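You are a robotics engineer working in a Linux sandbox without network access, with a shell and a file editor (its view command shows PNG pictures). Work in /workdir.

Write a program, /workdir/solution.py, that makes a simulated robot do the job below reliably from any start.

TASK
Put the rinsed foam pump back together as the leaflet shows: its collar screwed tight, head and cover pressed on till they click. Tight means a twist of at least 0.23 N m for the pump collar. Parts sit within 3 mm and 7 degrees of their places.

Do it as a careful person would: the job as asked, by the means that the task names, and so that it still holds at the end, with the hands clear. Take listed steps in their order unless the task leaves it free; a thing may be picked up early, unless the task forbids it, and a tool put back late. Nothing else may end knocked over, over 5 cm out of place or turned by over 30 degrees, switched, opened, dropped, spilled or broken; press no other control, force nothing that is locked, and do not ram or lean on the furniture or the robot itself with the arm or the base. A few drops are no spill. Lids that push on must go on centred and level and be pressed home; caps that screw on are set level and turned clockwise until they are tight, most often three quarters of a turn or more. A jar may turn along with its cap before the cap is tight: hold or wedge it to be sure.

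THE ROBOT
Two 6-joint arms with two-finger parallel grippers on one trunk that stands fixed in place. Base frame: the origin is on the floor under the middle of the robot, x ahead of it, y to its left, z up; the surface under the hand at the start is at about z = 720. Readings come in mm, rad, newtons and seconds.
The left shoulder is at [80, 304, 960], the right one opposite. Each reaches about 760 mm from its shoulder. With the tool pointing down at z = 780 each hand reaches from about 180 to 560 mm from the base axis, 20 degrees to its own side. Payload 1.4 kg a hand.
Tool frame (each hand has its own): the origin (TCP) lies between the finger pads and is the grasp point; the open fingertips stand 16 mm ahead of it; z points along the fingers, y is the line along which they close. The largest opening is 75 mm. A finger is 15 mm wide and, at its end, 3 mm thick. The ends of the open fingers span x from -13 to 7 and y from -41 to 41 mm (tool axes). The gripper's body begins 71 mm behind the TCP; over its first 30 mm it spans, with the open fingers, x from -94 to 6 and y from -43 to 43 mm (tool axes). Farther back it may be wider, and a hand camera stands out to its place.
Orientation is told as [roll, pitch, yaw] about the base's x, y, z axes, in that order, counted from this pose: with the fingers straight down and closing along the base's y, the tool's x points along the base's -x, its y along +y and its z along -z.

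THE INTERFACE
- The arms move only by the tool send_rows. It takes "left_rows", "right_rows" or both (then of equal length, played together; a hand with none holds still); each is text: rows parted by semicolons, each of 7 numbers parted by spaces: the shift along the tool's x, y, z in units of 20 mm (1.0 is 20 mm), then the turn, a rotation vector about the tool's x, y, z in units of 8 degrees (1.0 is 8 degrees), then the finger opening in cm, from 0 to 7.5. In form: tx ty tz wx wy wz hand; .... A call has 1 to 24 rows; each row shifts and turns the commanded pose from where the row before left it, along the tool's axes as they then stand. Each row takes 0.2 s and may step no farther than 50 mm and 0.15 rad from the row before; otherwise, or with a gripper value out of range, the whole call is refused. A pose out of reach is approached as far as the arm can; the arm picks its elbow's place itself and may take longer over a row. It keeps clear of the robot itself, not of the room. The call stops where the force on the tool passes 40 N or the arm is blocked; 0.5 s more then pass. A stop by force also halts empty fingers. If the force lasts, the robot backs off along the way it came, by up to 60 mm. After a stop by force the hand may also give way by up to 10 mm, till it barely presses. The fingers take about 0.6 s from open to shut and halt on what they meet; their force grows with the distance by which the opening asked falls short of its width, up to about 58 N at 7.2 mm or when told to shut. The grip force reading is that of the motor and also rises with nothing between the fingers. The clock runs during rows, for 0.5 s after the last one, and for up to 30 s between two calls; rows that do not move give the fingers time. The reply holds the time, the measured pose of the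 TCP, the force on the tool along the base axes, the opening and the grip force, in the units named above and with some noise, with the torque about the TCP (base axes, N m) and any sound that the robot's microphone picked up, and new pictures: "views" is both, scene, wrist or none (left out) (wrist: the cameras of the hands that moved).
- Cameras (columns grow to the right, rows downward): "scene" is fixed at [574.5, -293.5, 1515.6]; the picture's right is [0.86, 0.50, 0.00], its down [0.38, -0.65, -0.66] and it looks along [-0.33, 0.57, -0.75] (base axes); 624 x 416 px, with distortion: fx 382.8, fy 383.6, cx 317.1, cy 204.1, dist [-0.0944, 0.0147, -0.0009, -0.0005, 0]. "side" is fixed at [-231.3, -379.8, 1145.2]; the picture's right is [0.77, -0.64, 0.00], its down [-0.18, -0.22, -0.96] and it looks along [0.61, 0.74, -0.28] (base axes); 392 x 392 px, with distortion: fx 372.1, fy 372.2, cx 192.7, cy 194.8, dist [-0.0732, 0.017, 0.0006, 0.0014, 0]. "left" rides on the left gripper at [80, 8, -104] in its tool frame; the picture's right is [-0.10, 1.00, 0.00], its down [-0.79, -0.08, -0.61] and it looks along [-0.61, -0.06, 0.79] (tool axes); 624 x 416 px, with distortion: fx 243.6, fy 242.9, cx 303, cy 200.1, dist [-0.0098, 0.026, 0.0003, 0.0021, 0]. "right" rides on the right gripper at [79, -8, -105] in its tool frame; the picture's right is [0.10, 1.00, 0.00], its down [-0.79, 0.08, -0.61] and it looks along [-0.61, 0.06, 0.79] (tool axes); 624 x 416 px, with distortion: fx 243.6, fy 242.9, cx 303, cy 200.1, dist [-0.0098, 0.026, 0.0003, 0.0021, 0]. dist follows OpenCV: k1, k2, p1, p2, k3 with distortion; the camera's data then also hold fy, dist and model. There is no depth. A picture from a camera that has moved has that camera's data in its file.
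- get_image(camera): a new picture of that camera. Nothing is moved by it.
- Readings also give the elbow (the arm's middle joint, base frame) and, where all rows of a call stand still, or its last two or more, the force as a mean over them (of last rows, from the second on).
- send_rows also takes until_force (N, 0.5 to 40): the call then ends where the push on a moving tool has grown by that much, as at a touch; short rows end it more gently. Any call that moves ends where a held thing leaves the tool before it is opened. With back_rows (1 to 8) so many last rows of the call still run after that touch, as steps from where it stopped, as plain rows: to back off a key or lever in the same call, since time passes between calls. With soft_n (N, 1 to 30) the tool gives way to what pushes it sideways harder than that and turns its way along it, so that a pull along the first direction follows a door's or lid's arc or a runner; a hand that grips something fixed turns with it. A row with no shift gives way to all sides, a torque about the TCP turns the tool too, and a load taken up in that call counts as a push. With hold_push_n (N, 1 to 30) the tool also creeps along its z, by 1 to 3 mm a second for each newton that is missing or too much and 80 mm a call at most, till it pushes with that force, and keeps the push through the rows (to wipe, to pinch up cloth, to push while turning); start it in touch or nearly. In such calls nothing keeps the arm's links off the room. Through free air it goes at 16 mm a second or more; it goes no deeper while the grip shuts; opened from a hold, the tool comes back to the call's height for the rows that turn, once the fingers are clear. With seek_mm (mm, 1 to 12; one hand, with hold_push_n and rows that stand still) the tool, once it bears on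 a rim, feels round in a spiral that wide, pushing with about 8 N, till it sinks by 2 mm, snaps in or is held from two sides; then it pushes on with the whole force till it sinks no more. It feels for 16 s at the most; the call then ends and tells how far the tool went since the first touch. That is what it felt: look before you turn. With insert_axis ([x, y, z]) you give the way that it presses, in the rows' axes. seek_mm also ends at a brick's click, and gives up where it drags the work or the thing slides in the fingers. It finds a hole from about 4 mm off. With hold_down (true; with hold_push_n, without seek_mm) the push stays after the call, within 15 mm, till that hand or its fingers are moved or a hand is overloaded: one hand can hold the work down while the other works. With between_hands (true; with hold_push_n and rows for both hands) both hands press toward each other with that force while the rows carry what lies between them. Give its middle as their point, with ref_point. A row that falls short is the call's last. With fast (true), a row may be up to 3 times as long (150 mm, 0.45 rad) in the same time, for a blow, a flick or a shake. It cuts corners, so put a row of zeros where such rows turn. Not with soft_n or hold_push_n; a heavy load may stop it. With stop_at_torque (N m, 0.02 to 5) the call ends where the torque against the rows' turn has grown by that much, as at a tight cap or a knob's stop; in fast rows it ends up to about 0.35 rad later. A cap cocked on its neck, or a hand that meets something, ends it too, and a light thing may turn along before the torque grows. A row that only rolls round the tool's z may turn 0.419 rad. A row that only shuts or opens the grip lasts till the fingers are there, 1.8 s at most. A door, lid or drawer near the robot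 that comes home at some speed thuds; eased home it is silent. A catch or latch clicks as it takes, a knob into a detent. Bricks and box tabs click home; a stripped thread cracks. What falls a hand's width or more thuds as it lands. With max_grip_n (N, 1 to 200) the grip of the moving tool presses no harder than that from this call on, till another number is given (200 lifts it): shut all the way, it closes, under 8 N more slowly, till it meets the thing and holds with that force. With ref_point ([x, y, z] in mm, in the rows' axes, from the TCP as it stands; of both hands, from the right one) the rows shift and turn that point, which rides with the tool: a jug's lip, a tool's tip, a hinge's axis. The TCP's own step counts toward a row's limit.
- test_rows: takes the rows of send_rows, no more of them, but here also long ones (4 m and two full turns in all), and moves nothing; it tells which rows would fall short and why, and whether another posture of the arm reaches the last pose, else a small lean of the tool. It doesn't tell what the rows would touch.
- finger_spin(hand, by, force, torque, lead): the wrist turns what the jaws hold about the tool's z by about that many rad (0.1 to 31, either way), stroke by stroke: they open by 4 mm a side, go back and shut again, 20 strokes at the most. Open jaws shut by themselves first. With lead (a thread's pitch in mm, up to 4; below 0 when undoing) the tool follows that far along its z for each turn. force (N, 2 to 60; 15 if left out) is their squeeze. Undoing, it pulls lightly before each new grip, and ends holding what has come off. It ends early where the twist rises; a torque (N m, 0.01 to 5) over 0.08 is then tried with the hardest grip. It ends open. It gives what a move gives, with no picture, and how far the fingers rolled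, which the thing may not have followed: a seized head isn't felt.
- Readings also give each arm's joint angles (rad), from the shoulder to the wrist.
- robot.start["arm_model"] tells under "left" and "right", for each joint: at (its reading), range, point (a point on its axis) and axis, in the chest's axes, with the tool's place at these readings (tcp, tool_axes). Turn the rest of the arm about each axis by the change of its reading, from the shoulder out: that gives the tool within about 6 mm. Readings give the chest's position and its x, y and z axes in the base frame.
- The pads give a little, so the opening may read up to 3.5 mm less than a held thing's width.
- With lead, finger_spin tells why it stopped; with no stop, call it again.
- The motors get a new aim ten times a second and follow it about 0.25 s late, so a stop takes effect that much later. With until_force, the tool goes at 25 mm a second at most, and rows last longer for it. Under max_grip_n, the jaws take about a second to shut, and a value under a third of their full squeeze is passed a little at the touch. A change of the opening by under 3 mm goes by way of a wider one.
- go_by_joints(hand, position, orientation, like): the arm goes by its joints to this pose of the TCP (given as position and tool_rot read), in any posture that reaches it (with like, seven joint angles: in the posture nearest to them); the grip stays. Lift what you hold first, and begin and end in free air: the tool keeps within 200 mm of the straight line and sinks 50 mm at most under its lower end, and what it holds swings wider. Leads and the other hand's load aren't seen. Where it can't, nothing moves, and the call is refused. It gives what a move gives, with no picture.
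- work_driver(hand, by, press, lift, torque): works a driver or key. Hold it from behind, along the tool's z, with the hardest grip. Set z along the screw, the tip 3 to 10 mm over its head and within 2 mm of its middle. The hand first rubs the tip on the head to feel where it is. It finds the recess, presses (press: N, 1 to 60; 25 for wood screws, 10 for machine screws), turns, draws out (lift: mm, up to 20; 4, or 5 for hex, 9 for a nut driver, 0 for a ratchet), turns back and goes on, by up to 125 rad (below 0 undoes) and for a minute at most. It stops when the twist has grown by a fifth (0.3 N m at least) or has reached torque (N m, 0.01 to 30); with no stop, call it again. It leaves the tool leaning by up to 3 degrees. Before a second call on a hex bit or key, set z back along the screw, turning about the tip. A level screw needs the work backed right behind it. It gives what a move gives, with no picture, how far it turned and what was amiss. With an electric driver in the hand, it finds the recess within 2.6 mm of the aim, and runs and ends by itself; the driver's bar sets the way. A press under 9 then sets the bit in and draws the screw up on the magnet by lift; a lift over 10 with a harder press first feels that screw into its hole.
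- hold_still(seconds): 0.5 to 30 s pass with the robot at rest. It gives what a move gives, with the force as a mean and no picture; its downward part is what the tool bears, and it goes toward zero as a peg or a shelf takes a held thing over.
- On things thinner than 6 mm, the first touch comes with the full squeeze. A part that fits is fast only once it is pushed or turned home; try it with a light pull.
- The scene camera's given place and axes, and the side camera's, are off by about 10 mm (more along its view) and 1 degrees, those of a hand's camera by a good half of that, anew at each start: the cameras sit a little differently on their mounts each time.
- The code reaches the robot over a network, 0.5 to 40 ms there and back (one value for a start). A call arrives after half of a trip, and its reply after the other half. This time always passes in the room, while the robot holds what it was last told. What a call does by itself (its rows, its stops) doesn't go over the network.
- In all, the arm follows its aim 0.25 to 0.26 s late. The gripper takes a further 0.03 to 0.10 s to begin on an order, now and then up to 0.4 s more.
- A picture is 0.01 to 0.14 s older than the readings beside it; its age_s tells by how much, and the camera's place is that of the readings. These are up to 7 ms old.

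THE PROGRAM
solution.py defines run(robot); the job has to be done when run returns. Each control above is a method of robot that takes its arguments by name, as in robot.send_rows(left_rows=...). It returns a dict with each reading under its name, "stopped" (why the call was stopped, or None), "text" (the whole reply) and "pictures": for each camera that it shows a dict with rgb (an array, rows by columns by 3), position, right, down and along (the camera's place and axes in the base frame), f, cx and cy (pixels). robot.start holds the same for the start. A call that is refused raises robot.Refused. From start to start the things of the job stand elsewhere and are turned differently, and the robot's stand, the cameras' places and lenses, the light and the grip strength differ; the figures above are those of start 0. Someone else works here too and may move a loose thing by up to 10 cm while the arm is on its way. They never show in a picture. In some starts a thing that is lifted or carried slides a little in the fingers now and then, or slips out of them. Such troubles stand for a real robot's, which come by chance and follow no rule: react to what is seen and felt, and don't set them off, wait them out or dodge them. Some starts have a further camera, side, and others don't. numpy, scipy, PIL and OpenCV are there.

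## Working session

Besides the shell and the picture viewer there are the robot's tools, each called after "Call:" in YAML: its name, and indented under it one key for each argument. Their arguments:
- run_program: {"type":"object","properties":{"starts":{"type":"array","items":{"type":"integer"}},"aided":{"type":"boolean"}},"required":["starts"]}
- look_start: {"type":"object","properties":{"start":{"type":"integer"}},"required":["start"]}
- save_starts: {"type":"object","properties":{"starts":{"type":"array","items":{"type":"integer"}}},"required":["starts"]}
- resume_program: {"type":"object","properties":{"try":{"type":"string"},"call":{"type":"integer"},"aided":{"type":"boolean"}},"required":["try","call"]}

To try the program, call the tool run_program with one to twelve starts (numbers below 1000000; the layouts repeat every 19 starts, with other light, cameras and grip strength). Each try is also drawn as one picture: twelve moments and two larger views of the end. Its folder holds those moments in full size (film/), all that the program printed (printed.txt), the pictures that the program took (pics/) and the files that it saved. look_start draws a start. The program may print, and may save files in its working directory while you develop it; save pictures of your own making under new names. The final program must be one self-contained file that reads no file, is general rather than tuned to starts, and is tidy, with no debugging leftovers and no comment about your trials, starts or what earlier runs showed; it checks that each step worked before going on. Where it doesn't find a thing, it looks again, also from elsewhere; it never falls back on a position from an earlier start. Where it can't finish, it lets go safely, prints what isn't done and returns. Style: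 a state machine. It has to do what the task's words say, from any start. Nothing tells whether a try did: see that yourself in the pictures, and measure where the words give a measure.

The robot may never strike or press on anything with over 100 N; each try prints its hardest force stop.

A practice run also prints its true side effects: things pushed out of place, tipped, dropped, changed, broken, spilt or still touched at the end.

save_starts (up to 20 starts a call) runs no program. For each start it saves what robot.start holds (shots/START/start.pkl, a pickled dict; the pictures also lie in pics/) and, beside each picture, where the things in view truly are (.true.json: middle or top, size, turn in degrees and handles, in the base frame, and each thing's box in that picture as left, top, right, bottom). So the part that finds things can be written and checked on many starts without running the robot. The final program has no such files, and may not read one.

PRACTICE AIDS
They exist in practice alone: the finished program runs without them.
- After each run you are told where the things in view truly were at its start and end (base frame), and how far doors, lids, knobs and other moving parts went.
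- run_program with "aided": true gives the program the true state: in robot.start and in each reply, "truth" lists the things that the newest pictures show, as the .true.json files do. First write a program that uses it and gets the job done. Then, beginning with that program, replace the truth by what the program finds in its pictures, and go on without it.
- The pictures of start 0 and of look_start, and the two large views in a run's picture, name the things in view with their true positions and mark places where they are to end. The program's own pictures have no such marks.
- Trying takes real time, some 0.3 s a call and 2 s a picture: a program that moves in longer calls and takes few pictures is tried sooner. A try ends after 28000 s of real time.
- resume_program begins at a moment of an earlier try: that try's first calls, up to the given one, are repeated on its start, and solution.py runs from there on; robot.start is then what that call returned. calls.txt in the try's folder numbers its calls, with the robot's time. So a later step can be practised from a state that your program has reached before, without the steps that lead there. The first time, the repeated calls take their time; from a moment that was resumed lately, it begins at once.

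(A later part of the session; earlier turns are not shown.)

```bash
cd /workdir/dev; cat src/1_geometry.py src/2_parts.py
```

```text
"""Puts a foam pump back together with two arms.

The hand cameras survey the table; the same pictures calibrate the soft arms. Each part is then
picked, measured in the hand against the pump by both cameras, lowered in, and checked. Lengths are
in mm, angles in rad, and positions in the base frame unless a name says otherwise.
"""
from dataclasses import dataclass, replace
from itertools import islice, product

import cv2
import numpy as np
from scipy.optimize import least_squares
from scipy.sparse.csgraph import dijkstra
from scipy.spatial.distance import cdist
from scipy.spatial.transform import Rotation

TABLE = 720.0
UP = np.array([0.0, 0.0, 1.0])
DOWN = np.diag([-1.0, 1.0, -1.0])


class Setback(Exception):
    """A step did not work out; the state machine looks again and retries."""


# ---------------------------------------------------------------- geometry

def norm(v):
    return np.sqrt(np.einsum("...i,...i", v, v))


def unit(v):
    return v / np.maximum(norm(v), 1e-9)[..., None]


def turn(vector):
    return Rotation.from_rotvec(vector).as_matrix()


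def turn_vector(matrix):
    return Rotation.from_matrix(matrix).as_rotvec()


def about(axis, angle):
    angle = np.asarray(angle, float)
    rot = np.zeros(angle.shape + (3, 3))
    i, j = (axis + 1) % 3, (axis + 2) % 3
    rot[..., axis, axis] = 1
    rot[..., i, i] = rot[..., j, j] = np.cos(angle)
    rot[..., j, i], rot[..., i, j] = np.sin(angle), -np.sin(angle)
    return rot


def facing(yaw, lean=0.0, roll=0.0):
    """Tool axes with the fingers leaning from straight down toward the heading yaw."""
    return about(2, yaw) @ about(1, -np.asarray(lean)) @ about(0, roll) @ DOWN


def frame(axis):
    """Right-handed axes whose z is the given one; y is level, and the base's y where z is about plumb."""
    x = unit(np.cross([0, 1, 0] if abs(axis[2]) > 0.94 else np.cross(UP, axis), axis))
    return np.c_[x, np.cross(axis, x), axis]


def angle_between(a, b):
    return np.arctan2(norm(np.cross(a, b)), a @ b)


def swing_onto(a, b):
    """The shortest rotation that takes the direction a to b."""
    return turn(unit(np.cross(a, b)) * angle_between(a, b))


def circle(count):
    return np.arange(count) * 2 * np.pi / count


def grid(*axes):
    return np.stack(np.meshgrid(*axes, indexing="ij"), -1).reshape(-1, len(axes)).astype(float)


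def span(half, step):
    return np.arange(-int(half / step), int(half / step) + 1) * step


# ---------------------------------------------------------------- the arm's build

JOINT_LOW = np.array([-2.5, -1.536, -1.536, -3.107, -1.536, -2.059])
JOINT_HIGH = np.array([2.5, 2.059, 1.483, -0.035, 1.536, 2.059])
LINKS = np.array([264.0, np.hypot(245, 60), 74.0])
ELBOW_BEND = np.arctan2(245, 60)
TO_WRIST = np.array([-44.0, 0.0, -166.2])
FINGERTIP = 16.0
ERROR_SPREAD = np.repeat([4.0, 2.0, 10.0, 1.0], [6, 3, 3, 3])


def forward(base, q):
    """TCP, tool axes, and the places of shoulder, elbow and the two wrist joints."""
    pitch = np.cumsum(q[..., 1:4], -1) + [0, ELBOW_BEND, np.pi]
    zero = np.zeros(q.shape[:-1] + (1,))
    out = 20 + np.concatenate([zero, np.cumsum(LINKS * np.sin(pitch), -1)], -1)
    high = np.concatenate([zero, np.cumsum(LINKS * np.cos(pitch), -1)], -1)
    chain = base + np.stack([out * np.cos(q[..., :1]), out * np.sin(q[..., :1]), high], -1)
    rot = (about(2, q[..., 0]) @ about(1, pitch[..., 2] - np.pi)
           @ about(0, q[..., 4]) @ about(2, q[..., 5]) @ DOWN)
    return chain[..., 3, :] - rot @ TO_WRIST, rot, chain


def inverse(base, tcp, rot):
    wrist = tcp + rot @ TO_WRIST - base
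    heading = np.arctan2(wrist[..., 1], wrist[..., 0])
    m = about(2, -heading) @ rot @ DOWN
    pitch = np.arctan2(m[..., 0, 2], m[..., 2, 2])
    out = norm(wrist[..., :2]) - 20 + LINKS[2] * np.sin(pitch)
    high = wrist[..., 2] + LINKS[2] * np.cos(pitch)
    upper, fore = LINKS[:2]
    bend = np.arccos(np.clip((out ** 2 + high ** 2 - upper ** 2 - fore ** 2) / (2 * upper * fore), -1, 1))
    shoulder = np.arctan2(out, high) - np.arctan2(fore * np.sin(bend), upper + fore * np.cos(bend))
    elbow = bend - ELBOW_BEND
    return np.stack([heading, shoulder, elbow, pitch - shoulder - elbow,
                     -np.arcsin(np.clip(m[..., 1, 2], -1, 1)), np.arctan2(m[..., 1, 0], m[..., 1, 1])], -1)


def joint_room(q):
    """How far the joints are from their limits and the elbow from being stretched."""
    return np.minimum(np.minimum(q - JOINT_LOW, JOINT_HIGH - q).min(-1), 0.6 * (q[..., 2] + ELBOW_BEND - 0.2))


def joint_error(error, q):
    """What the true joints differ from the read ones: six offsets and three sags, in 0.01 rad."""
    tcp, rot, chain = forward(np.zeros(3), q)
    weight = tcp + rot @ [-44, 0, -120]
    out = np.stack([np.cos(q[..., 0]), np.sin(q[..., 0]), 0 * q[..., 0]], -1)
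    lever = ((weight[..., None, :] - chain[..., :3, :]) * out[..., None, :]).sum(-1) / 300
    change = np.zeros(q.shape) + error[:6]
    change[..., 1:4] += error[6:9] * (lever - [0.9, 0.5, 0])
    return change / 100


def finger_balls():
    """Balls (x, y, z, radius) that fill the finger on the tool's +y side when it is shut."""
    balls = []
    for z in (13.5, 8, 1, -8, -19, -32, -47, -61):
        far = np.interp(z, [-62, -42, 16], [-94, -57, -6.5])
        radius = np.interp(z, [-53, -11, 16], [12.5, 3.7, 2.0])
        count = 2 + int((6.6 - far) / (2 * radius + 6))
        balls += [(x, radius, z, radius) for x in np.linspace(6.6 - radius, far + radius, count)]
    return np.array(balls)


FINGER_BALLS = finger_balls()
PALM_BALLS = np.vstack([np.c_[grid([-81, -56, -31, -6], [-31, 0, 31], [-86]), np.full(12, 17.0)],
                        [(-44, 0, -125, 40), (-44, 0, -160, 42)]])
CAMERA_BALLS = np.array([(86, 0, -113, 24), (50, 0, -125, 10), (20, 0, -130, 10)], float)

# The outlines of the two fingers as the left hand's camera sees them when they are shut.
FINGER_OUTLINES = np.array([
    [(6.88, -24.8, -59.48), (6.57, -25.04, -52.77), (6.62, -7.36, -10.89), (6.46, -2.81, 15.36),
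     (6.75, -0.11, 16.69), (-6.76, 0.32, 15.32), (-56.66, -2.73, -41.62)],
    [(4.31, 24.9, -60.95), (5.98, 23.6, -48.44), (6.57, 7.35, -10.92), (6.44, 2.81, 15.36),
     (6.74, 0.16, 16.66), (-6.8, -0.34, 15.3), (-46.93, 1.91, -30.59)]])


def hand_balls(gap):
    """Groups of balls in tool axes: two fingers, the palm, the camera."""
    finger = FINGER_BALLS + [0, gap / 2, 0, 0]
    return [finger, finger * [1, -1, 1, 1], PALM_BALLS, CAMERA_BALLS]


def link_balls(chain):
    """Balls along the upper arm, the forearm and the wrist, with the wrist's motor."""
    elbow, knuckle, wrist = chain[..., 1, :], chain[..., 2, :], chain[..., 3, :]
    along = unit(knuckle - elbow)
    level = unit((knuckle - chain[..., 0, :]) * [1, 1, 0])
    side = np.cross(UP, level)
    back = np.cross(along, side)
    motor = np.cross(unit(wrist - knuckle), side)
    centres = [chain[..., 0, :] * (1 - f) + elbow * f for f in (0.5, 0.75, 1)]
    centres += [elbow * (1 - f) + knuckle * f + back * 50 * (1 - f) for f in (0.15, 0.35, 0.55, 0.78, 1)]
    centres += [wrist, wrist + motor * 58]
    centres = np.stack(centres, -2)
    return np.concatenate([centres, np.full(centres.shape[:-1] + (1,), 44.0)], -1)


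def carried(balls, tcp, rot):
    """Balls in tool axes, placed at one pose or at many."""
    centres = tcp[..., None, :] + balls[:, :3] @ np.swapaxes(rot, -1, -2)
    return np.concatenate([centres, np.broadcast_to(balls[:, 3:], centres.shape[:-1] + (1,))], -1)


# ---------------------------------------------------------------- the parts

class Kind:
    """A part as a solid of revolution.

    The profile, (radius, height), runs from the foot up the outside and down the inside. The tint
    is the mix of red, green and blue in which the part is brighter than its surroundings (none for
    a part that is told by its fine texture), and contrast is by about how much at least. A pale or
    black part is also told by the run of its faint edges. The part is held with squeeze newtons at the first of
    the heights pinches, and at any of them to be set down again.
    """

    def __init__(self, name, profile, tint, contrast, pinches=(0.0,), squeeze=0.0, clear=False):
        self.name, self.contrast, self.squeeze, self.clear = name, contrast, squeeze, clear
        self.pinches, self.pinch = pinches, pinches[0]
        self.profile = np.array(profile, float)
        self.tint = None if tint is None else np.array(tint, np.float32)
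        self.pale, self.faint = tint is GREY, tint in (GREY, BLACK)
        self.radius, self.height = self.profile.max(0)
        self.stands = self.height < 5 * self.profile[1, 0]
        section = np.zeros((int(self.height * 5) + 12, int(self.radius * 5) + 12), np.uint8)
        corners = self.profile - (self.profile[:, :1] == 0) * [1, 0]
        cv2.fillPoly(section, [np.round((corners * 5 + [0, 5]) * 16).astype(np.int32)], 1, shift=4)
        self.section = section > 0
        self.core = cv2.erode(section, np.ones((3, 3), np.uint8), borderType=cv2.BORDER_REPLICATE) > 0
        self.field = cv2.distanceTransform(1 - np.pad(section, ((150, 150), (0, 150))), cv2.DIST_L2, 0) / 5
        self.known_edges = {}
        heights = np.arange(0.5, self.height)
        self.bulk = np.average(heights, weights=[self.radius_at(h, h) ** 2 for h in heights]) - self.height / 2

    def width_at(self, height):
        return 2 * self.radius_at(height - 3, height + 3)

    def radius_at(self, low, high):
        rows = self.section[max(int(low * 5) + 5, 0):max(int(high * 5) + 6, 0)]
        return np.nonzero(rows.any(0))[0].max() / 5 if rows.any() else 0.0

    def distance(self, radial, height):
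        cell = np.stack([height * 5 + 155, radial * 5], -1)
        inside = np.clip(cell, 0, np.array(self.field.shape) - 1)
        row, column = np.moveaxis(np.round(inside).astype(int), -1, 0)
        return np.hypot(self.field[row, column], norm(cell - inside) / 5)

    def hit(self, section, starts, ways, reach):
        points = starts[:, None] + reach[None, :, None] * ways[:, None]
        row = np.clip(np.round(points[..., 2] * 5 + 5).astype(int), 0, section.shape[0] - 1)
        column = np.minimum(np.round(norm(points[..., :2]) * 5).astype(int), section.shape[1] - 1)
        return section[row, column].any(1)

    def edges(self, eye):
        """Points, tangents and outward ways (zero off the outline) of the edges seen from eye."""
        sight = eye - UP * self.height / 2
        key = (round(np.arctan2(sight[2], norm(sight[:2])) / 0.03), round(np.log(max(norm(sight), 60)) / 0.06))
        if key not in self.known_edges:
            rise, distance = key[0] * 0.03, np.exp(key[1] * 0.06)
            spot = distance * np.array([abs(np.cos(rise)), 0, np.sin(rise)]) + UP * self.height / 2
            self.known_edges[key] = self.trace_edges(spot, distance / 100)
        return self.known_edges[key] @ about(2, np.arctan2(eye[1], eye[0])).T

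    def trace_edges(self, eye, step):
        def swept(pairs, angles):
            return np.stack(np.broadcast_arrays(pairs[..., 0] * np.cos(angles), pairs[..., 0] * np.sin(angles),
                                                pairs[..., 1]), -1)

        runs = np.diff(self.profile, axis=0)
        normals = unit(runs[:, ::-1] * [1, -1])
        found = []
        for k, (start, run, normal) in enumerate(zip(self.profile, runs, normals)):
            cosine = (start[0] - normal[1] * (eye[2] - start[1]) / max(normal[0], 1e-6)) / eye[0]
            if normal[0] > 1e-3 and abs(cosine) < 1:
                count = max(1, int(norm(run) / step))
                line = start + (np.arange(count)[:, None] + 0.5) / count * run
                for angle in np.arccos(cosine) * np.array([[1], [-1]]) * np.ones(count):
                    found.append([swept(line, angle), swept(unit(run), angle), swept(normal, angle)])
            before = normals[k - 1]
            if k and start[0] > 0 and before[0] * normal[1] > before[1] * normal[0]:
                count = max(6, int(2 * np.pi * start[0] / step))
                angle = (np.arange(count) + 0.5) * 2 * np.pi / count
                ring = swept(start, angle)
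                lit = [((eye - ring) * swept(n, angle)).sum(1) > 0 for n in (before, normal)]
                rim = lit[0] != lit[1]
                keep = rim | (lit[0] & lit[1] & (before @ normal < 0.8))
                tangent = swept(np.array([1.0, 0]), angle + np.pi / 2)
                found.append([ring[keep], tangent[keep], (swept(before + normal, angle) * rim[:, None])[keep]])
        points, tangents, normals = np.concatenate(found, 1)
        sight = unit(eye - points)
        reach = np.arange(0.8, np.hypot(self.height, 2 * self.radius), 0.8)
        outward = unit(np.cross(tangents, sight))
        outward *= np.sign((outward * normals).sum(1))[:, None]
        outward[self.hit(self.section, points + 0.8 * outward, sight, np.r_[-reach, reach])] = 0
        return np.array([points, tangents, outward])[:, ~self.hit(self.core, points, sight, reach)]

    def rests(self):
        """Ways to lie on the table other than upright: the axis' slope and the middle's height."""
        hull = cv2.convexHull(np.vstack([self.profile, self.profile * [-1, 1]]).astype(np.float32))[:, 0]
        middle = np.array([0, self.height / 2])
        found = []
        for a, b in zip(hull, np.roll(hull, -1, 0)):
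            inward = unit((b - a)[::-1] * [1, -1])
            inward *= np.sign(inward @ (middle - a))
            steady = 0 < (middle + [0, self.bulk] - a) @ unit(b - a) < norm(b - a)
            if steady and norm(b - a) > 0.15 * self.height and inward[0] >= 0 and inward[1] < 0.9:
                found.append((np.arccos(np.clip(inward[1], -1, 1)), inward @ (middle - a)))
        return found


GREY, BLACK = (0.33, 0.33, 0.33), (-0.33, -0.33, -0.33)
BOTTLE = Kind("bottle", [(0, 0), (27, 0), (29, 2), (29, 88), (26.8, 96), (19.5, 103), (19.5, 118), (16.6, 118),
                         (16.6, 100), (26, 88), (26, 3), (0, 3)], GREY, 0.1, pinches=(111, 75, 45), squeeze=30)
BARREL = Kind("barrel", [(0, 0), (2.5, 0), (2.5, 44), (7.5, 48), (7.5, 74), (16, 82), (16, 106), (19, 106), (19, 114),
                         (14.3, 114), (14.3, 83), (5.8, 75), (5.8, 50), (0, 50)], (-1, 0, 1), 0.15, pinches=(110, 88, 60), squeeze=35)
SPRING = Kind("spring", [(0, 0), (4.9, 0), (4.9, 36), (0, 36)], None, 0.1, pinches=(32, 18), squeeze=10)
PIN = Kind("pin", [(0, 0), (0.8, 0), (2.5, 4.5), (2.5, 26), (4.8, 26), (4.8, 28.5), (2.5, 28.5), (2.5, 44), (1.5, 46), (0, 46)],
           (1, -0.5, -0.5), 0.15, pinches=(42, 14), squeeze=12)
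PISTON = Kind("piston", [(0, 0), (13.5, 0), (13.5, 10), (6.2, 10), (6.2, 47.2), (4, 47.2), (4, 12), (0, 12)],
              (-0.5, 1, -0.5), 0.1, pinches=(38, 24), squeeze=35)
COLLAR = Kind("collar", [(20.5, 0), (25.4, 0), (25.4, 14.4), (23, 14.4), (23, 24), (10, 24), (10, 30.3), (6.8, 30.3),
                         (6.8, 20.5), (20.5, 20.5), (20.5, 0)], (0.5, 0.5, -1), 0.2, pinches=(9.5,), squeeze=35)
MESH = Kind("mesh", [(0, 0), (3.5, 0), (3.5, 10), (6, 10), (6, 20), (0, 20)], (1, 0, -1), 0.2, pinches=(18, 14), squeeze=20)
HEAD = Kind("head", [(6.3, 0), (9.2, 0), (9.2, 20), (15.5, 22), (15.5, 28), (14, 29.4), (0, 29.4), (0, 21), (6.3, 21),
                     (6.3, 0)], BLACK, 0.15, pinches=(23,), squeeze=35)
COVER = Kind("cover", [(0, 0), (26, 0), (26, 52), (24, 54), (0, 54)], GREY, 0.03, pinches=(33, 20), squeeze=35, clear=True)
HOUSING = Kind("housing", [(0, 0), (29, 0), (29, 115), (22, 127), (0, 130)], (-1, 0, 1), 0.06, clear=True)

# The leaflet's order, with the height of each part's foot over the table in the finished pump.
SEAT = {BOTTLE: 0.0, BARREL: 12.0, SPRING: 62.0, PIN: 72.0, PISTON: 100.5, COLLAR: 105.8, MESH: 138.0,
        HEAD: 137.0, COVER: 120.2}
PUMP_BELOW_MESH = tuple(SEAT)[:6]
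HOLDER_PLATE, HOLDER_RAIL = 5.0, 20.0


@dataclass
class Body:
    """A part where it is believed to be. What lies under floor is hidden in something else."""
    kind: Kind
    middle: np.ndarray
    axis: np.ndarray
    floor: float = -np.inf
    score: float = 0.0

    def at(self, height):
        return self.middle + self.axis * (height - self.kind.height / 2)

    @property
    def upright(self):
        return self.axis[2] > 0.94

    def moved(self, shift, rot=np.eye(3)):
        return Body(self.kind, shift + rot @ self.middle, rot @ self.axis, score=self.score)

    def distance(self, points):
        offset = points - self.at(0)
        height = offset @ self.axis
        return self.kind.distance(norm(offset - height[..., None] * self.axis), height)

    def balls(self):
        """Small balls that trace the part's skin from inside."""
        found = []
        for height in np.linspace(2, self.kind.height - 2, 2 + int(self.kind.height / 12)):
            radius = self.kind.radius_at(height - 2, height + 2)
            ring = about(2, circle(8 if radius > 8 else 1))[:, :, 0] @ frame(self.axis).T * (radius - 2) * (radius > 8)
            found += [np.r_[self.at(height) + spoke, 2.0] for spoke in ring]
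        return np.array(found)


def standing(kind, xy, foot=0.0, floor=-np.inf):
    return Body(kind, np.array([xy[0], xy[1], TABLE + foot + kind.height / 2]), UP, TABLE + floor)
```

```bash
cd /workdir/dev; cat src/3_vision.py
```

```text
# ---------------------------------------------------------------- pictures

class Lens:
    def __init__(self, picture):
        self.focal = np.array([picture["f"], picture.get("fy", picture["f"])], float)
        self.centre = np.array([picture["cx"], picture["cy"]], float)
        self.bend = picture.get("dist", [0.0] * 5)

    def pixels(self, points):
        depth = np.maximum(points[..., 2], 0.3 * norm(points[..., :2]) + 1e-6)
        x, y = points[..., 0] / depth, points[..., 1] / depth
        r = x * x + y * y
        k1, k2, p1, p2, k3 = self.bend
        gain = 1 + r * (k1 + r * (k2 + r * k3))
        return np.stack([x * gain + 2 * p1 * x * y + p2 * (r + 2 * x * x),
                         y * gain + p1 * (r + 2 * y * y) + 2 * p2 * x * y], -1) * self.focal + self.centre

    def ray(self, pixel):
        ray = np.r_[(pixel - self.centre) / self.focal, 1.0]
        for _ in range(12):
            ray[:2] += 0.8 * (pixel - self.pixels(ray)) / self.focal
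        return unit(ray)


def sample(image, pixels, outside=0.0):
    flat = pixels.reshape(-1, 2).astype(np.float32)
    padded = np.vstack([flat, np.zeros((1024 - len(flat) % 1024, 2), np.float32)]).reshape(-1, 1024, 2)
    values = cv2.remap(image, padded, None, cv2.INTER_LINEAR, borderValue=outside)
    return values.ravel()[:len(flat)].reshape(pixels.shape[:-1])


def find_edges(image, pixels, normals, reach, signed=True):
    """Along each normal, the offset of the image's nearest steep fall, and its steepness."""
    steps = span(reach + 1.5, 0.5)
    lines = pixels[:, None] + steps[None, :, None] * normals[:, None]
    beside = 0.8 * normals[:, None, ::-1] * [1, -1]
    values = (2 * sample(image, lines) + sample(image, lines + beside) + sample(image, lines - beside)) / 4
    fall = values[:, :-2] - values[:, 2:]
    fall = (fall[:, :-2] + 2 * fall[:, 1:-1] + fall[:, 2:]) / 4
    fall = fall if signed else np.abs(fall)
    steps = steps[3:-3]
    before, here, after = fall[:, :-2], fall[:, 1:-1], fall[:, 2:]
    merit = np.where((here >= before) & (here >= after), here, 0) * np.exp(-0.5 * (steps / reach) ** 2)
    best = np.arange(len(pixels)), merit.argmax(1)
    offset = steps[best[1]] + 0.25 * (before - after)[best] / np.minimum((before - 2 * here + after)[best], -1e-6)
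    found = merit[best] > 0
    return offset * found, here[best] * found


def find_mount(picture, eye, axes, side, gap):
    """Corrects a hand camera's place in its tool frame by the outline of the fingers."""
    lens = Lens(picture)
    dark = -np.log(picture["rgb"].astype(np.float32).mean(2) + 20)
    points, tangents, hands = [], [], []
    for outline, way in zip(FINGER_OUTLINES, (-1, 1)):
        corners = (outline + [0, way * gap / 2, 0]) * [1, side, 1]
        for a, b in zip(corners, corners[1:]):
            count = int(np.clip(norm(b - a) / 3.5, 1, 14))
            points += [a + f * (b - a) for f in (np.arange(count) + 1.5) / (count + 2)]
            tangents += [unit(b - a)] * count
            hands += [-way * side] * count
    points, tangents, hands = np.array(points), np.array(tangents), np.array(hands)

    def outline_at(change):
        rot = axes @ turn(change[3:] / 100)
        pixels = lens.pixels((points - eye - change[:3]) @ rot)
        along = unit(lens.pixels((points + 0.1 * tangents - eye - change[:3]) @ rot) - pixels)
        return pixels, along[:, ::-1] * [1, -1] * hands[:, None]

    shifts = grid(span(14, 1.5), span(14, 1.5), span(24, 2)) @ axes.T
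    pixels, normals = lens.pixels((points - eye - shifts[:, None]) @ axes), outline_at(np.zeros(6))[1]
    soft = cv2.GaussianBlur(dark, (0, 0), 1.5)
    merit = np.minimum(sample(soft, pixels - 3 * normals) - sample(soft, pixels + 3 * normals), 0.6).mean(1)
    change = np.r_[shifts[merit.argmax()], 0, 0, 0]
    dark = -picture["rgb"].astype(np.float32).mean(2)
    for reach in (6, 4, 3, 2, 1.5):
        pixels, normals = outline_at(change)
        offset, steep = find_edges(dark, pixels, normals, reach)
        found = pixels + offset[:, None] * normals
        change = least_squares(
            lambda c: np.r_[((outline_at(c)[0] - found) * normals).sum(1) * (steep > 6), c[:3] / 30, c[3:] / 3],
            change, loss="cauchy", f_scale=0.15 * reach).x
    return eye + change[:3], axes @ turn(change[3:] / 100)


class View:
    """A picture of a hand's camera, with the robot's own parts masked out."""

    def __init__(self, picture, arm):
        self.lens, self.arm, self.joints = Lens(picture), arm, arm.joints()
        self.raw, self.channels = picture["rgb"], {}
        sparse = self.raw[::3, ::3].astype(np.float32)
        lit = sparse[sparse.min(2) >= np.percentile(sparse.min(2), 55)] + 1
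        self.white = np.median(lit / lit.mean(1, keepdims=True), 0) * max(np.percentile(lit.mean(1), 25), 30)
        self.place(np.zeros(3))
        self.mask()

    @property
    def rgb(self):
        return self.raw * np.float32(1 / self.white)

    def place(self, shift):
        """Places the camera by the arm's present calibration, and by shift beyond that."""
        tcp, rot = self.arm.true_pose(self.joints)
        self.shift, self.eye, self.axes = shift, tcp + rot @ self.arm.eye + shift, rot @ self.arm.eye_axes

    def mask(self):
        hidden = np.zeros(self.raw.shape[:2], np.uint8)
        ring = unit(grid(*[(-1, -0.4, 0.4, 1)] * 3))
        for balls in [own + np.r_[self.shift, 0] for own in self.arm.outline()[:3]] + self.arm.other.outline():
            balls = balls[(balls[:, :3] - self.eye) @ self.axes[:, 2] > 15]
            if len(balls):
                rim = self.project(balls[:, None, :3] + (balls[:, None, 3:] + 0.7) * ring).reshape(-1, 2)
                cv2.fillConvexPoly(hidden, cv2.convexHull(np.clip(rim, -3000, 3000).astype(np.int32)), 1)
        hidden[[0, -1]] = hidden[:, [0, -1]] = 1
        self.open = 1 - cv2.dilate(hidden, np.ones((5, 5), np.uint8)).astype(np.float32)

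    def project(self, points):
        return self.lens.pixels((points - self.eye) @ self.axes)

    def shows(self, points):
        return sample(self.open, self.project(points)) > 0.5

    def channel(self, tint, blur=0.0):
        key = None if tint is None else tuple(tint), blur
        if key not in self.channels:
            if blur:
                image = cv2.GaussianBlur(self.channel(tint), (0, 0), blur)
            elif tint is None:
                image = 8 * np.sqrt(np.maximum(cv2.cornerMinEigenVal(np.log(self.rgb.mean(2) + 0.3), 3), 0))
                image = cv2.GaussianBlur(np.minimum(image, 0.5), (0, 0), 1.0)
            else:
                image = self.rgb @ np.float32(tint)
            self.channels = {**dict(list(self.channels.items())[-2:]), key: image}
        return self.channels[key]

    def grain(self):
        """The direction of even faint edges, as the cosine and sine of twice their normal's angle."""
        if "grain" not in self.channels:
            soft = cv2.GaussianBlur(np.log(self.rgb.mean(2) + 0.3), (0, 0), 1.0)
            down, right = np.gradient(soft)
            power = right * right + down * down + 0.008 ** 2
            self.channels["grain"] = (right * right - down * down) / power, 2 * right * down / power
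        return self.channels["grain"]

    def normals(self, points, tangents, outward):
        """Pixels of edge points and their normals in the picture, outward where that is known."""
        pixels = self.project(points)
        normals = unit(self.project(points + 0.1 * tangents) - pixels)[:, ::-1] * [1, -1]
        inward = ((self.project(points + 0.1 * outward) - pixels) * normals).sum(1) < 0
        return pixels, np.where(inward[:, None], -normals, normals)

    def edges_of(self, body, others=()):
        axes, foot = frame(body.axis), body.at(0)
        points, tangents, outward = body.kind.edges((self.eye - foot) @ axes) @ axes.T
        keep = (foot[2] + points[:, 2] > body.floor) & ~self.arm.room.behind_holder(self.eye, foot + points)
        for other in others:
            if other is not body and not other.kind.clear:
                keep[keep] = ~self.covered(foot + points[keep], other)
        return foot + points[keep], tangents[keep], outward[keep]

    def covered(self, points, body):
        """Which points lie behind an opaque body."""
        axes, foot = frame(body.axis), body.at(0)
        sight = (self.eye - points) @ axes
        reach = np.arange(1.5, 160, 1.5)
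        return body.kind.hit(body.kind.section, (points - foot) @ axes, unit(sight), reach)

    def sets_off(self, body):
        """Whether a part stands out as its tint says. A pale one does so only against the table."""
        return not body.kind.pale or unit(body.middle - self.eye)[2] < -0.7


# ---------------------------------------------------------------- finding things

def match(views, edges_in, tint, contrast, shifts, most):
    """How well an outline fits the pictures at each shift: 1 for a clear edge all round in many views."""
    total, weight = np.zeros(len(shifts)), np.zeros(len(shifts))
    for view in views:
        points, tangents, outward = edges_in(view)
        chosen = np.nonzero(outward.any(1))[0]
        if len(chosen) < 4 or not view.shows(points[chosen].mean(0) + shifts[::7]).any():
            continue
        chosen = chosen[np.linspace(0, len(chosen) - 1, min(most, len(chosen))).astype(int)]
        normals = 1.6 * view.normals(points[chosen], tangents[chosen], outward[chosen])[1]
        pixels = view.project((points[chosen] + shifts[:, None]).astype(np.float32))
        image, seen = view.channel(tint, 1.0), sample(view.open, pixels)
        step = np.tanh((sample(image, pixels - normals) - sample(image, pixels + normals)) / contrast)
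        share = min(1.0, 300 / norm(points.mean(0) - view.eye)) ** 2
        total += share * (step * seen).mean(1)
        weight += share * seen.mean(1)
    return total / (weight + 0.3)


def merits_among(view, body, others, shifts, most=90):
    """How well a body fits one view at each shift, counting less where little of it can be seen."""
    points, tangents, outward = view.edges_of(body, others)
    faint = body.kind.faint
    chosen = np.nonzero(view.shows(points) & (outward.any(1) | faint))[0]
    if len(chosen) < 4:
        return np.zeros(len(shifts))
    chosen = chosen[np.linspace(0, len(chosen) - 1, min(most if faint else 50, len(chosen))).astype(int)]
    normals = view.normals(points[chosen], tangents[chosen], outward[chosen])[1]
    pixels = view.project((points[chosen] + shifts[:, None]).astype(np.float32))
    merit = 0.0
    if faint:
        (cosine, sine), (x, y) = view.grain(), normals.T
        merit = sample(cosine, pixels) * (x * x - y * y) + sample(sine, pixels) * 2 * x * y
    if view.sets_off(body):
        image, normals = view.channel(body.kind.tint, 1.0), 1.6 * normals * outward[chosen].any(1)[:, None]
        step = np.tanh((sample(image, pixels - normals) - sample(image, pixels + normals)) / body.kind.contrast)
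        merit = (merit + step) / (1 + 0.5 * faint)
    return (merit * sample(view.open, pixels)).sum(1) / (len(chosen) + 8)


def best_shift(views, body, shifts, most=60):
    """The body at the one of the shifts where it fits the views best, with its merit there as its score."""
    if body.kind.faint:
        merit = sum((merits_among(view, body, (), shifts, most) for view in views), 0 * shifts[:, 0]) / (len(views) + 0.1)
    else:
        merit = match(views, lambda view: view.edges_of(body), body.kind.tint, body.kind.contrast, shifts, most)
    return replace(body, middle=body.middle + shifts[merit.argmax()], score=merit.max())


def sightings(view, group, others, reach):
    """The few shifts at which a group of bodies fits a view best, their merits, and how firm each is.

    The last one stands for the group not being seen at all.
    """
    axes, steps = frame(unit(group[-1].middle - view.eye)), span(reach, 1)
    depths = span(reach, 6)
    shifts = grid(depths, steps, steps)[:, [1, 2, 0]] @ axes.T
    merits = sum(merits_among(view, body, others, shifts) for body in group).reshape(len(depths), -1)
    best = merits.max(0).astype(np.float32)
    peaks = np.nonzero(best == cv2.dilate(best.reshape(len(steps), -1), np.ones((5, 5))).ravel())[0]
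    peaks = peaks[np.argsort(-best[peaks])[:6]]
    firm = axes @ np.diag(1 / np.array([1.2, 1.2, 10]) ** 2) @ axes.T
    return (np.vstack([shifts[merits.argmax(0)[peaks] * len(best) + peaks], np.zeros(3)]), np.r_[best[peaks], 0.12],
            np.array([firm] * len(peaks) + [0 * firm]))


def likeliest(sighted, mixes, spreads):
    """The shifts that explain one of each set of sightings best, and the merits of those taken.

    Each set sees the sum of the unknown shifts that its row of mixes gives.
    """
    matrix, pull, cost = np.diag(1 / np.ravel(spreads) ** 2.0)[None], np.zeros((1, np.size(spreads))), np.zeros(1)
    for (shifts, merits, firm), mix in zip(sighted, mixes):
        seen, drawn = np.kron(mix, np.eye(3)), np.einsum("kij,kj->ki", firm, shifts)
        matrix = (matrix[:, None] + seen.T @ firm @ seen).reshape(-1, *matrix.shape[1:])
        pull = (pull[:, None] + drawn @ seen).reshape(-1, pull.shape[1])
        cost = (cost[:, None] + (drawn * shifts).sum(1) - 50 * merits).ravel()
    answers = np.linalg.solve(matrix, pull[..., None])[..., 0]
    best = (cost - (pull * answers).sum(1)).argmin()
    taken = np.unravel_index(best, [len(merits) for _, merits, _ in sighted])
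    return answers[best].reshape(-1, 3), np.array([merits[k] for (_, merits, _), k in zip(sighted, taken)])


def measure(view, body, reach, others):
    """Edge points of a body, the normals and pixels at which they are found, and their weights."""
    points, tangents, outward = view.edges_of(body, others)
    keep = view.shows(points) & (outward.any(1) | (reach < 2.2 and body.kind.tint is not None))
    outline = outward[keep].any(1)
    if outline.sum() < 4:
        return None
    pixels, normals = view.normals(points[keep], tangents[keep], outward[keep])
    offset, steep = find_edges(view.channel(body.kind.tint), pixels, normals, reach, view.sets_off(body))
    inner_offset, inner_steep = find_edges(view.channel(GREY), pixels, normals, reach, signed=False)
    usual = max(0.6 * np.percentile(steep[outline], 70), 0.25 * body.kind.contrast)
    weights = np.where(outline, np.clip(steep / usual, 0, 1), 0.4 * np.clip(inner_steep / 0.06, 0, 1)) ** 2
    found = pixels + np.where(outline, offset, inner_offset)[:, None] * normals
    return points[keep], normals, found, weights, outline


def fit(views, bodies, spreads, loose=(), reaches=(5, 3.5, 2.5, 1.5, 1.5)):
    """Moves bodies onto the edges in the views, and the cameras of the loose views with them.

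    spreads holds for each body how far its middle may be off in x, y and z, and its axis in rad
    (then, if that differs, its heading).
    Each body comes back with the share of its outline that was found as its score.
    """
    start, bodies = bodies, [replace(body) for body in bodies]
    stiff = 1 / np.concatenate([np.r_[s[:4], s[3], s[-1]] for s in spreads] + [np.full(3, 5.0) for _ in loose]) ** 2
    for reach in reaches:
        hits, counts = np.zeros(len(bodies)), np.zeros(len(bodies))
        matrix = np.diag(stiff)
        pull = stiff * np.concatenate([np.r_[was.middle - now.middle, np.cross(now.axis, was.axis)]
                                       for was, now in zip(start, bodies)] + [-view.shift for view in loose])
        slopes, misses, weights = [np.zeros((0, len(stiff)))], [np.zeros(0)], [np.zeros(0)]
        for (k, body), view in product(enumerate(bodies), views):
            edges = measure(view, body, reach, bodies)
            if edges is None:
                continue
            points, normals, found, weight, outline = edges
            pixels = view.project(points)
            gain = np.stack([((view.project(points + 0.1 * e) - pixels) * normals).sum(1) * 10 for e in np.eye(3)], 1)
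            slope = np.zeros((len(points), len(stiff)))
            slope[:, 6 * k:6 * k + 6] = np.c_[gain, np.cross(points - body.middle, gain)]
            if view in loose:
                column = 6 * len(bodies) + 3 * loose.index(view)
                slope[:, column:column + 3] = -gain
            miss = ((found - pixels) * normals).sum(1)
            slopes, misses, weights = slopes + [slope], misses + [miss], weights + [weight]
            hits[k] += ((np.abs(miss) < 1.0) & (weight > 0.25) & outline).sum()
            counts[k] += outline.sum()
        slopes, misses, weights = np.vstack(slopes), np.concatenate(misses), np.concatenate(weights)
        change = np.zeros(len(stiff))
        for _ in range(4):
            trust = weights / (1 + ((misses - slopes @ change) / (0.3 * reach)) ** 2)
            change = np.linalg.solve(matrix + slopes.T @ (slopes * trust[:, None]), pull + slopes.T @ (trust * misses))
        for k, body in enumerate(bodies):
            body.middle = body.middle + change[6 * k:6 * k + 3]
            body.axis = turn(change[6 * k + 3:6 * k + 6]) @ body.axis
            body.score = hits[k] / (counts[k] + 3)
        for view, step in zip(loose, change[6 * len(bodies):].reshape(-1, 3)):
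            view.place(view.shift + step)
    return bodies


def as_laid_out(kind, xy):
    """A part the way it is put ready: upright, and the pin in its holder."""
    return standing(kind, xy, HOLDER_PLATE, HOLDER_RAIL + 2) if kind is PIN else standing(kind, xy)


def colour_masks(view):
    red, green, blue = np.moveaxis(view.rgb, 2, 0)
    light = red + green + blue + 0.25
    warm, leaf = (red - green) / light, (green - blue) / light
    return {PISTON: (green - np.maximum(red, blue)) / light > 0.06,
            COLLAR: (leaf > 0.14) & (green > 0.66 * red),
            MESH: (warm + leaf > 0.2) & (green < 0.62 * red) & (leaf > 0.06),
            PIN: (warm > 0.13) & (leaf < 0.04)}


def coloured_parts(view):
    """The standing, strongly coloured parts in a single picture whose camera may be well off."""
    found = []
    for kind, mask in colour_masks(view).items():
        _, _, stats, centres = cv2.connectedComponentsWithStats((mask & (view.open > 0.5)).astype(np.uint8))
        for area, centre in zip(stats[1:, 4], centres[1:]):
            ray = view.axes @ view.lens.ray(centre)
            if area < 8 or ray[2] > -0.3:
                continue
            body = as_laid_out(kind, (0, 0))
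            level = body.middle[2] + (10 if kind is PIN else 0)
            distance = (level - view.eye[2]) / ray[2]
            size = area * (distance / view.lens.focal[0]) ** 2 * (ray @ view.axes[:, 2]) ** 3
            if 0.5 < size / (np.pi * kind.radius ** 2) < 4:
                body.middle[:2] = (view.eye + distance * ray)[:2]
                body = best_shift([view], body, grid(span(10, 1), span(10, 1), [0]))
                body, = fit([view], [body], [(10, 10, 10, 0.01)], reaches=(2.5, 1.5, 1.5))
                if body.score > 0.55:
                    found.append(body)
    return found


def bearing(view, body):
    return view, body.kind, body.middle, view.project(body.middle)


def adjust(arms, bearings):
    """Fits the arms' errors so that all bearings of a standing part meet in one place."""
    kinds = list(dict.fromkeys(kind for _, kind, _, _ in bearings))
    heights = [as_laid_out(kind, (0, 0)).middle[2] for kind in kinds]
    places = [np.median([middle[:2] for _, k, middle, _ in bearings if k is kind], 0) for kind in kinds]
    groups = [[b for b in bearings if b[0].arm is arm] for arm in arms]

    def misses(x):
        middles = np.c_[x[30:].reshape(-1, 2), heights]
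        out = []
        for arm, error, group in zip(arms, x[:30].reshape(2, 15), groups):
            out.append(0.3 * error / ERROR_SPREAD)
            if group:
                tcp, rot = arm.true_pose(np.array([b[0].joints for b in group]), error)
                sight = middles[[kinds.index(b[1]) for b in group]] - tcp - rot @ arm.eye
                pixels = group[0][0].lens.pixels((sight[:, None] @ rot @ arm.eye_axes)[:, 0])
                out.append((pixels - [b[3] for b in group]).ravel())
        return np.concatenate(out)

    x = np.concatenate([arm.error for arm in arms] + places)
    for loss, scale in (("soft_l1", 3.0), ("cauchy", 1.0)):
        x = least_squares(misses, x, loss=loss, f_scale=scale).x
    for arm, error in zip(arms, x[:30].reshape(2, 15)):
        arm.error = error
    return dict(zip(kinds, x[30:].reshape(-1, 2)))


def agreeing(bearings, within):
    """For each kind, the largest group of bearings that point to about one place."""
    kept = []
    for kind in dict.fromkeys(b[1] for b in bearings):
        own = [b for b in bearings if b[1] is kind]
        places = np.array([b[2][:2] for b in own])
        near = norm(places[:, None] - places) < within
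        kept += [b for b, close in zip(own, near[near.sum(1).argmax()]) if close and near.sum(1).max() > 1]
    return kept
```

```bash
cd /workdir/dev; cat src/4_room.py
```

```text
# ---------------------------------------------------------------- the room

def block(origin, axes, low, high):
    low, high = np.array(low, float), np.array(high, float)
    return origin + axes @ (low + high) / 2, axes, (high - low) / 2


class Room:
    """The parts on the table, and named lists of boxes for all else that the arms must keep clear of.

    While a part is missing, the table counts as higher by clutter, the height of that part. Each
    time that a part is not where it seemed to be, it is noted in missed with that place.
    """

    def __init__(self, chest):
        self.parts, self.clutter, self.missed = {}, 0.0, []
        self.blocks = {"robot": [block(chest, np.eye(3), low, high) for low, high in (
            ((-300, -430, -400), (167, 430, -88)), ((-300, -75, -90), (-10, 75, 900)),
            ((0, 240, -90), (122, 360, 40)), ((0, -360, -90), (122, -240, 40)))]}

    def distance(self, points, without=()):
        """From each point to the nearest thing, up to 90 mm."""
        flat = points.reshape(-1, 3)
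        nearest = np.full(len(flat), 90.0) if "table" in without else np.minimum(flat[:, 2] - TABLE - self.clutter, 90)
        x, y, z = np.ascontiguousarray(flat.T)

        def within(middle, reach):
            return np.nonzero((z < middle[2] + reach[2]) & (np.abs(x - middle[0]) < reach[0])
                              & (np.abs(y - middle[1]) < reach[1]))[0]

        for name, blocks in self.blocks.items():
            for middle, axes, half in blocks if name not in without else ():
                near = within(middle, np.abs(axes) @ half + 90)
                out = np.abs(axes.T @ (flat[near] - middle).T) - half[:, None]
                nearest[near] = np.minimum(nearest[near], norm(np.maximum(out, 0).T) + np.minimum(out.max(0), 0))
        for kind, body in self.parts.items():
            if kind not in without:
                near = within(body.middle, np.abs(body.axis) * kind.height / 2 + kind.radius + 90)
                nearest[near] = np.minimum(nearest[near], body.distance(flat[near]))
        return nearest.reshape(points.shape[:-1])

    def in_sight(self, eyes, points, without=()):
        """Whether nothing known stands between eyes and points."""
        way = eyes - points
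        reach = np.minimum(np.arange(12, 200, 5.0), norm(way)[..., None])
        lines = np.broadcast_to(points, way.shape)[..., None, :] + reach[..., None] * unit(way)[..., None, :]
        return self.distance(lines, (*without, "table")).min(-1) > 1

    def behind_holder(self, eye, points):
        hidden = np.zeros(len(points), bool)
        for middle, axes, half in self.blocks.get("holder", ())[2:]:
            start, way = (eye - middle) @ axes, (points - eye) @ axes + 1e-9
            near, far = (-np.sign(way) * half - start) / way, (np.sign(way) * half - start) / way
            hidden |= (near.max(1) < np.minimum(far.min(1), 1)) & (far.min(1) > 0)
        return hidden

    def is_free(self, point, kind):
        """Whether a point is outside all things but the given part, and not in or over an upright one."""
        point = np.r_[point[:2], max(point[2], TABLE + HOLDER_PLATE + 3)]
        inside = [norm(point[:2] - other.middle[:2]) < other.kind.radius + 2
                  for other in self.parts.values() if other.kind is not kind and abs(other.axis[2]) > 0.94]
        return not any(inside) and self.distance(point, (kind, "table", *["holder"] * (kind is PIN))) > 0.5

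    def has_room_for(self, body):
        if body.upright and body.kind is not PIN and self.distance(body.at(3.5), (body.kind, "table")) < 3:
            return False
        return all(self.is_free(body.at(share * body.kind.height), body.kind) for share in (0.4, 0.6, 0.85))


WORK_AREA = (160, -190), (630, 530)


def around(xy, reach):
    return np.maximum(xy[:2] - reach, WORK_AREA[0]), np.minimum(xy[:2] + reach, WORK_AREA[1])


def spots(views, kind, region, level=None):
    """Places where most views show a patch like the part, on the table or at a level over it, the likeliest first."""
    (x0, y0), (x1, y1) = region
    xs, ys = np.arange(x0, x1, 3.0), np.arange(y0, y1, 3.0)
    points = grid(xs, ys, [TABLE + (level or min(kind.radius, kind.height / 2) + 3)]).reshape(len(xs), len(ys), 3)
    total, weight = 0.0, 0.5
    for view in views:
        pixels = view.project(points)
        seen = sample(view.open, pixels) * np.minimum(1, 300 / norm(points - view.eye)).astype(np.float32) ** 2
        image = sample(view.channel(kind.tint, 1.0), pixels) * seen
        fine, wide = (cv2.GaussianBlur(image, (0, 0), s) / (cv2.GaussianBlur(seen, (0, 0), s) + 1e-3)
                      for s in (kind.radius / 8, 4 + kind.radius / 2.5))
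        total, weight = total + seen * np.tanh((fine - wide) / (2 * kind.contrast)), weight + seen
    merit = cv2.GaussianBlur(total / weight, (0, 0), kind.radius / 6)
    while merit.max() > 0:
        xy = points.reshape(-1, 3)[merit.argmax(), :2]
        merit[norm(points[..., :2] - xy) < 12 + kind.radius / 2] = -1
        yield xy


def other_ways(kind, xy):
    """A part lying or upside down, with the bulk of its outline over xy."""
    for slope, level in kind.rests():
        for heading in circle(24) if slope < 2.9 else [] if kind is SPRING else [0.0]:
            axis = np.array([np.sin(slope) * np.cos(heading), np.sin(slope) * np.sin(heading), np.cos(slope)])
            yield Body(kind, np.r_[xy - kind.bulk * axis[:2], TABLE + level], axis)


def nearest_views(views, room, body, count=6):
    ends = np.array([body.at(0), body.middle, body.at(body.kind.height)])
    ends[:, 2] = np.maximum(ends[:, 2], TABLE + 8)
    views = [view for view in views if view.shows(ends).any()]
    if not views:
        return views
    clear = room.in_sight(np.array([view.eye for view in views])[:, None], ends, (body.kind,))
    shown = (clear & [view.shows(ends) for view in views]).sum(1)
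    order = np.argsort([norm(view.eye - body.middle) for view in views] - 150 * shown)
    return [views[k] for k in order[:count] if shown[k]]


def refine(views, body):
    """A rough find, fitted to the views and scored anew."""
    spread = (6, 6, 0.7, 0.0002) if abs(body.axis[2]) > 0.99 else (6, 6, 2.5, 0.15 if len(views) > 1 else 0.02, 0.15)
    body, = fit(views, [body], [spread], reaches=(3.5, 2.5, 1.5, 1.5))
    return best_shift(views, body, np.zeros((1, 3)))


def locate(view, body, reach):
    """A body found anew in one picture, up to reach mm from where it is believed to be."""
    (moved,), _ = likeliest([sightings(view, [body], (), reach)], [(1,)], [(reach / 2, reach / 2, 2.5)])
    return refine([view], replace(body, middle=body.middle + moved))


def reconcile(views, body):
    """A find fitted to each view by itself, since their cameras may be some mm apart from where they seem."""
    each = [locate(view, body, 9) for view in views]
    return Body(body.kind, np.mean([seen.middle for seen in each], 0), unit(sum(seen.axis for seen in each)),
                body.floor, np.mean([seen.score for seen in each]))


def standing_ways(room, kind, xy):
    """A part upright at xy: the way it is put ready and, close to the holder, on its plate."""
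    by_holder = kind is not PIN and any(norm(np.maximum(np.abs((np.r_[xy, TABLE] - middle) @ axes) - half, 0)) < 12
                                        for middle, axes, half in room.blocks.get("holder", ()))
    return [as_laid_out(kind, xy)] + [standing(kind, xy, HOLDER_PLATE)] * by_holder


def scan(views, room, kind, region):
    """Rough places of a large upright part, the likeliest first."""
    (x0, y0), (x1, y1) = region
    found = []
    for xy in grid(np.arange(x0 + 35, x1 + 35, 70), np.arange(y0 + 35, y1 + 35, 70)):
        near = nearest_views(views, room, standing(kind, xy), 4)
        found.append(best_shift(near, standing(kind, xy), grid(span(36, 3.6), span(36, 3.6), [0]), 36))
    return [body.middle[:2] for body in sorted(found, key=lambda body: -body.score)]


def search(views, room, kind, region, expected=None):
    """The best find of a part in a region of the table, or None. Less will do where it is expected."""
    def free(places, count):
        places = (xy for xy in places if room.is_free(np.r_[xy, TABLE + kind.radius], kind))
        return [(xy, nearest_views(views, room, standing(kind, xy))) for xy in islice(places, count)]

    patches, found = free(spots(views, kind, region), 10), []
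    shifts = grid(span(18, 2), span(18, 2), [0])
    for xy, near in [] if kind is BARREL else free(scan(views, room, kind, region), 6) if kind.pale else patches:
        found += filter(room.has_room_for, [best_shift(near, body, shifts) for body in standing_ways(room, kind, xy)])
    if max((body.score for body in found), default=0) < (0.55 if kind.pale else 0.7):
        shifts = grid(span(15, 2.5), span(15, 2.5), [0])
        for xy, near in patches[:4]:
            found += filter(room.has_room_for, [best_shift(near[:4], body, shifts) for body in other_ways(kind, xy)])
    found = [body for body in found if sum(k is kind and norm(body.middle - at) < 12 for k, at in room.missed) < 3]
    found.sort(key=lambda body: body.score)
    found = found[-3:] + list({round(body.axis[2], 2): body for body in found[:-3]}.values())
    best, merit = None, -np.inf
    for body in found:
        near = nearest_views(views, room, body)
        body = refine(near, body)
        apart = reconcile(near, body) if len(views) == len(near) == 2 else body
        if apart.score + 0.06 * body.upright > merit:
            best, merit = max(body, apart, key=lambda body: body.score), apart.score + 0.06 * body.upright
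    if best is None:
        return None
    least = 0.58 if kind is SPRING and not best.upright else {BOTTLE: 0.4, HEAD: 0.44}.get(kind, 0.48)
    if expected is not None and norm(best.middle - expected) < 15:
        least = 0.42 if kind.pale else 0.38
    return best if best.score > least else None


def search_neck(views, kind, foot, region):
    """The upright bottle, found by the barrel or the collar that sits on its neck, or None."""
    floor, shifts = BOTTLE.height * (kind is BARREL), grid(span(14, 2), span(14, 2), [0])
    found = [refine(views, best_shift(views, standing(kind, xy, foot, floor), shifts))
             for xy in islice(spots(views, kind, region, BOTTLE.height + 6), 3)]
    best = max(found, key=lambda body: body.score, default=None)
    return replace(standing(BOTTLE, best.middle), score=best.score) if best and best.score > 0.48 else None


def outline_of(corners, step):
    """Edge points, tangents and outward ways of a flat polygon."""
    corners = np.array(corners, float)
    found = []
    for a, b in zip(corners, np.roll(corners, -1, 0)):
        along = unit(b - a)
        away = a - corners.mean(0)
        count = max(1, int(norm(b - a) / step))
        found += [(a + f * (b - a), along, unit(away - along * (away @ along))) for f in (np.arange(count) + 0.5) / count]
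    return np.array(found).transpose(1, 0, 2)


def best_placing(views, outlines, placings, shifts):
    """Merit, origin and axes at which outlines, each with its tint, fit the views best."""
    best = -np.inf, None, None
    for origin, axes in placings:
        merit = 0
        for edges, tint in outlines:
            placed = edges @ axes.T + np.array([origin, np.zeros(3), np.zeros(3)])[:, None]
            merit = merit + match(views, lambda _: placed, tint, 0.15, shifts, 40)
        if merit.max() > best[0]:
            best = merit.max(), origin + shifts[merit.argmax()], axes
    return best


def cage_top():
    """The outlines of the white top of the holder's cage and of the hole in it, in the holder's axes."""
    hole = outline_of([120, 0, 84] + 8.5 * about(2, circle(20))[:, :, 0], 9) * np.array([1, 1, -1])[:, None, None]
    return [(outline_of([(91, -22, 84), (149, -22, 84), (149, 22, 84), (91, 22, 84)], 4), GREY), (hole, GREY)]


def align(view, holder, point):
    """Shifts a view's camera so that it sees the holder's cage where the map has it, if point is beside that."""
    middle, axes, _ = holder[4]
    if norm((point - middle)[:2]) > 60:
        return
    found = origin = middle - axes @ [120, 0, 81]
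    for steps in (span(13, 1), span(1.2, 0.3)):
        merit, found, _ = best_placing([view], cage_top(), [(found, axes)], grid(steps, steps, steps))
    trace("align", merit, origin - found)
    if merit - (norm(origin - found) / 25) ** 2 > 0.95:
        view.place(view.shift + origin - found)
        view.mask()


def find_holder(views, pin):
    """The holder's plate, its rail with the pin in the middle, and the cage at its end."""
    views = sorted(views, key=lambda view: norm(view.eye - pin.middle))[:7]
    outlines = [(outline_of([(-71, -30, 5), (158, -30, 5), (158, 30, 5), (-71, 30, 5)], 10), GREY), cage_top()[0]]
    origin = np.r_[pin.middle[:2], TABLE]
    axes = best_placing(views, outlines, [(origin, about(2, a)) for a in circle(150)], grid([-2, 2], [-2, 2], [0]))[2]
    axes = best_placing(views, outlines, [(origin, axes @ about(2, a)) for a in span(0.04, 0.008)], np.zeros((1, 3)))[2]
    return [block(origin, axes, low, high) for low, high in (
        ((-71, -30, -9), (158, 30, HOLDER_PLATE)), ((-65, -12, 0), (69, 12, HOLDER_RAIL)),
        ((91, -22, 0), (96, 22, 84)), ((144, -22, 0), (149, 22, 84)), ((91, -22, 78), (149, 22, 84)),
        ((91, -22, 0), (149, 22, 12)))]


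def find_leaflet(views):
    """The leaflet on its stand, found by the yellow disc on it and then by its edges."""
    slope = about(1, -1.1)
    middle = slope @ [46, -126, 0]
    disc = outline_of(middle + 31 * about(2, circle(30))[:, :, 0] @ slope.T, 20), COLLAR.tint
    sheet = outline_of(np.array([(0, 210, 0), (0, -210, 0), (120, -210, 0), (120, 210, 0)]) @ slope.T, 12), GREY
    places = [(np.r_[xy, TABLE], np.eye(3)) for xy in grid(np.arange(450, 680, 60), np.arange(0, 420, 60))]
    origin = best_placing(views, [disc], places, grid(span(30, 4), span(30, 4), [0]))[1]
    places = [(origin + middle - about(2, a) @ middle, about(2, a)) for a in span(0.15, 0.015)]
    _, origin, axes = best_placing(views, [disc, sheet], places, grid(span(8, 2), span(8, 2), [0]))
    return [block(origin, axes @ slope, (-5, -214, -150), (302, 214, 4))]


def find_housings(views, rightmost):
    """The row of tall filter housings on the right, and all that stands beyond it."""
    region = (180, -330), (600, min(-90, rightmost - 40))
    shifts = grid(span(18, 2), span(18, 2), [0])
    found = [best_shift(views, standing(HOUSING, xy), shifts) for xy in islice(spots(views, HOUSING, region), 10)]
    best = max(found, key=lambda body: body.score + 0.002 * body.middle[1])
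    edge = best.middle[1] + HOUSING.radius + 6
    return [block(np.zeros(3), np.eye(3), (150, -900, 0), (best.middle[0] + 230, edge, TABLE + HOUSING.height + 4)),
            block(np.zeros(3), np.eye(3), (480, -900, 0), (900, edge - 90, 1100))]


def find_wall(views):
    """The wall on the left, found by the dark gap along the table's edge."""
    ys = np.arange(380, 640, 2.0)
    points = grid(ys, np.arange(240, 460, 8.0), [TABLE])[:, [1, 0, 2]].reshape(len(ys), -1, 3)
    total, weight = 0.0, 1e-3
    for view in views:
        pixels = view.project(points)
        seen = sample(view.open, pixels) * (300 / norm(points - view.eye)) ** 4
        total, weight = total + seen * sample(view.channel(GREY), pixels), weight + seen
    light = total / weight
    dip = np.median(np.minimum(light[:-16], light[16:]) - light[8:-8], 1)
    return [block(np.zeros(3), np.eye(3), (0, ys[8 + dip.argmax()] - 3, 0), (900, 900, 1500))]
```

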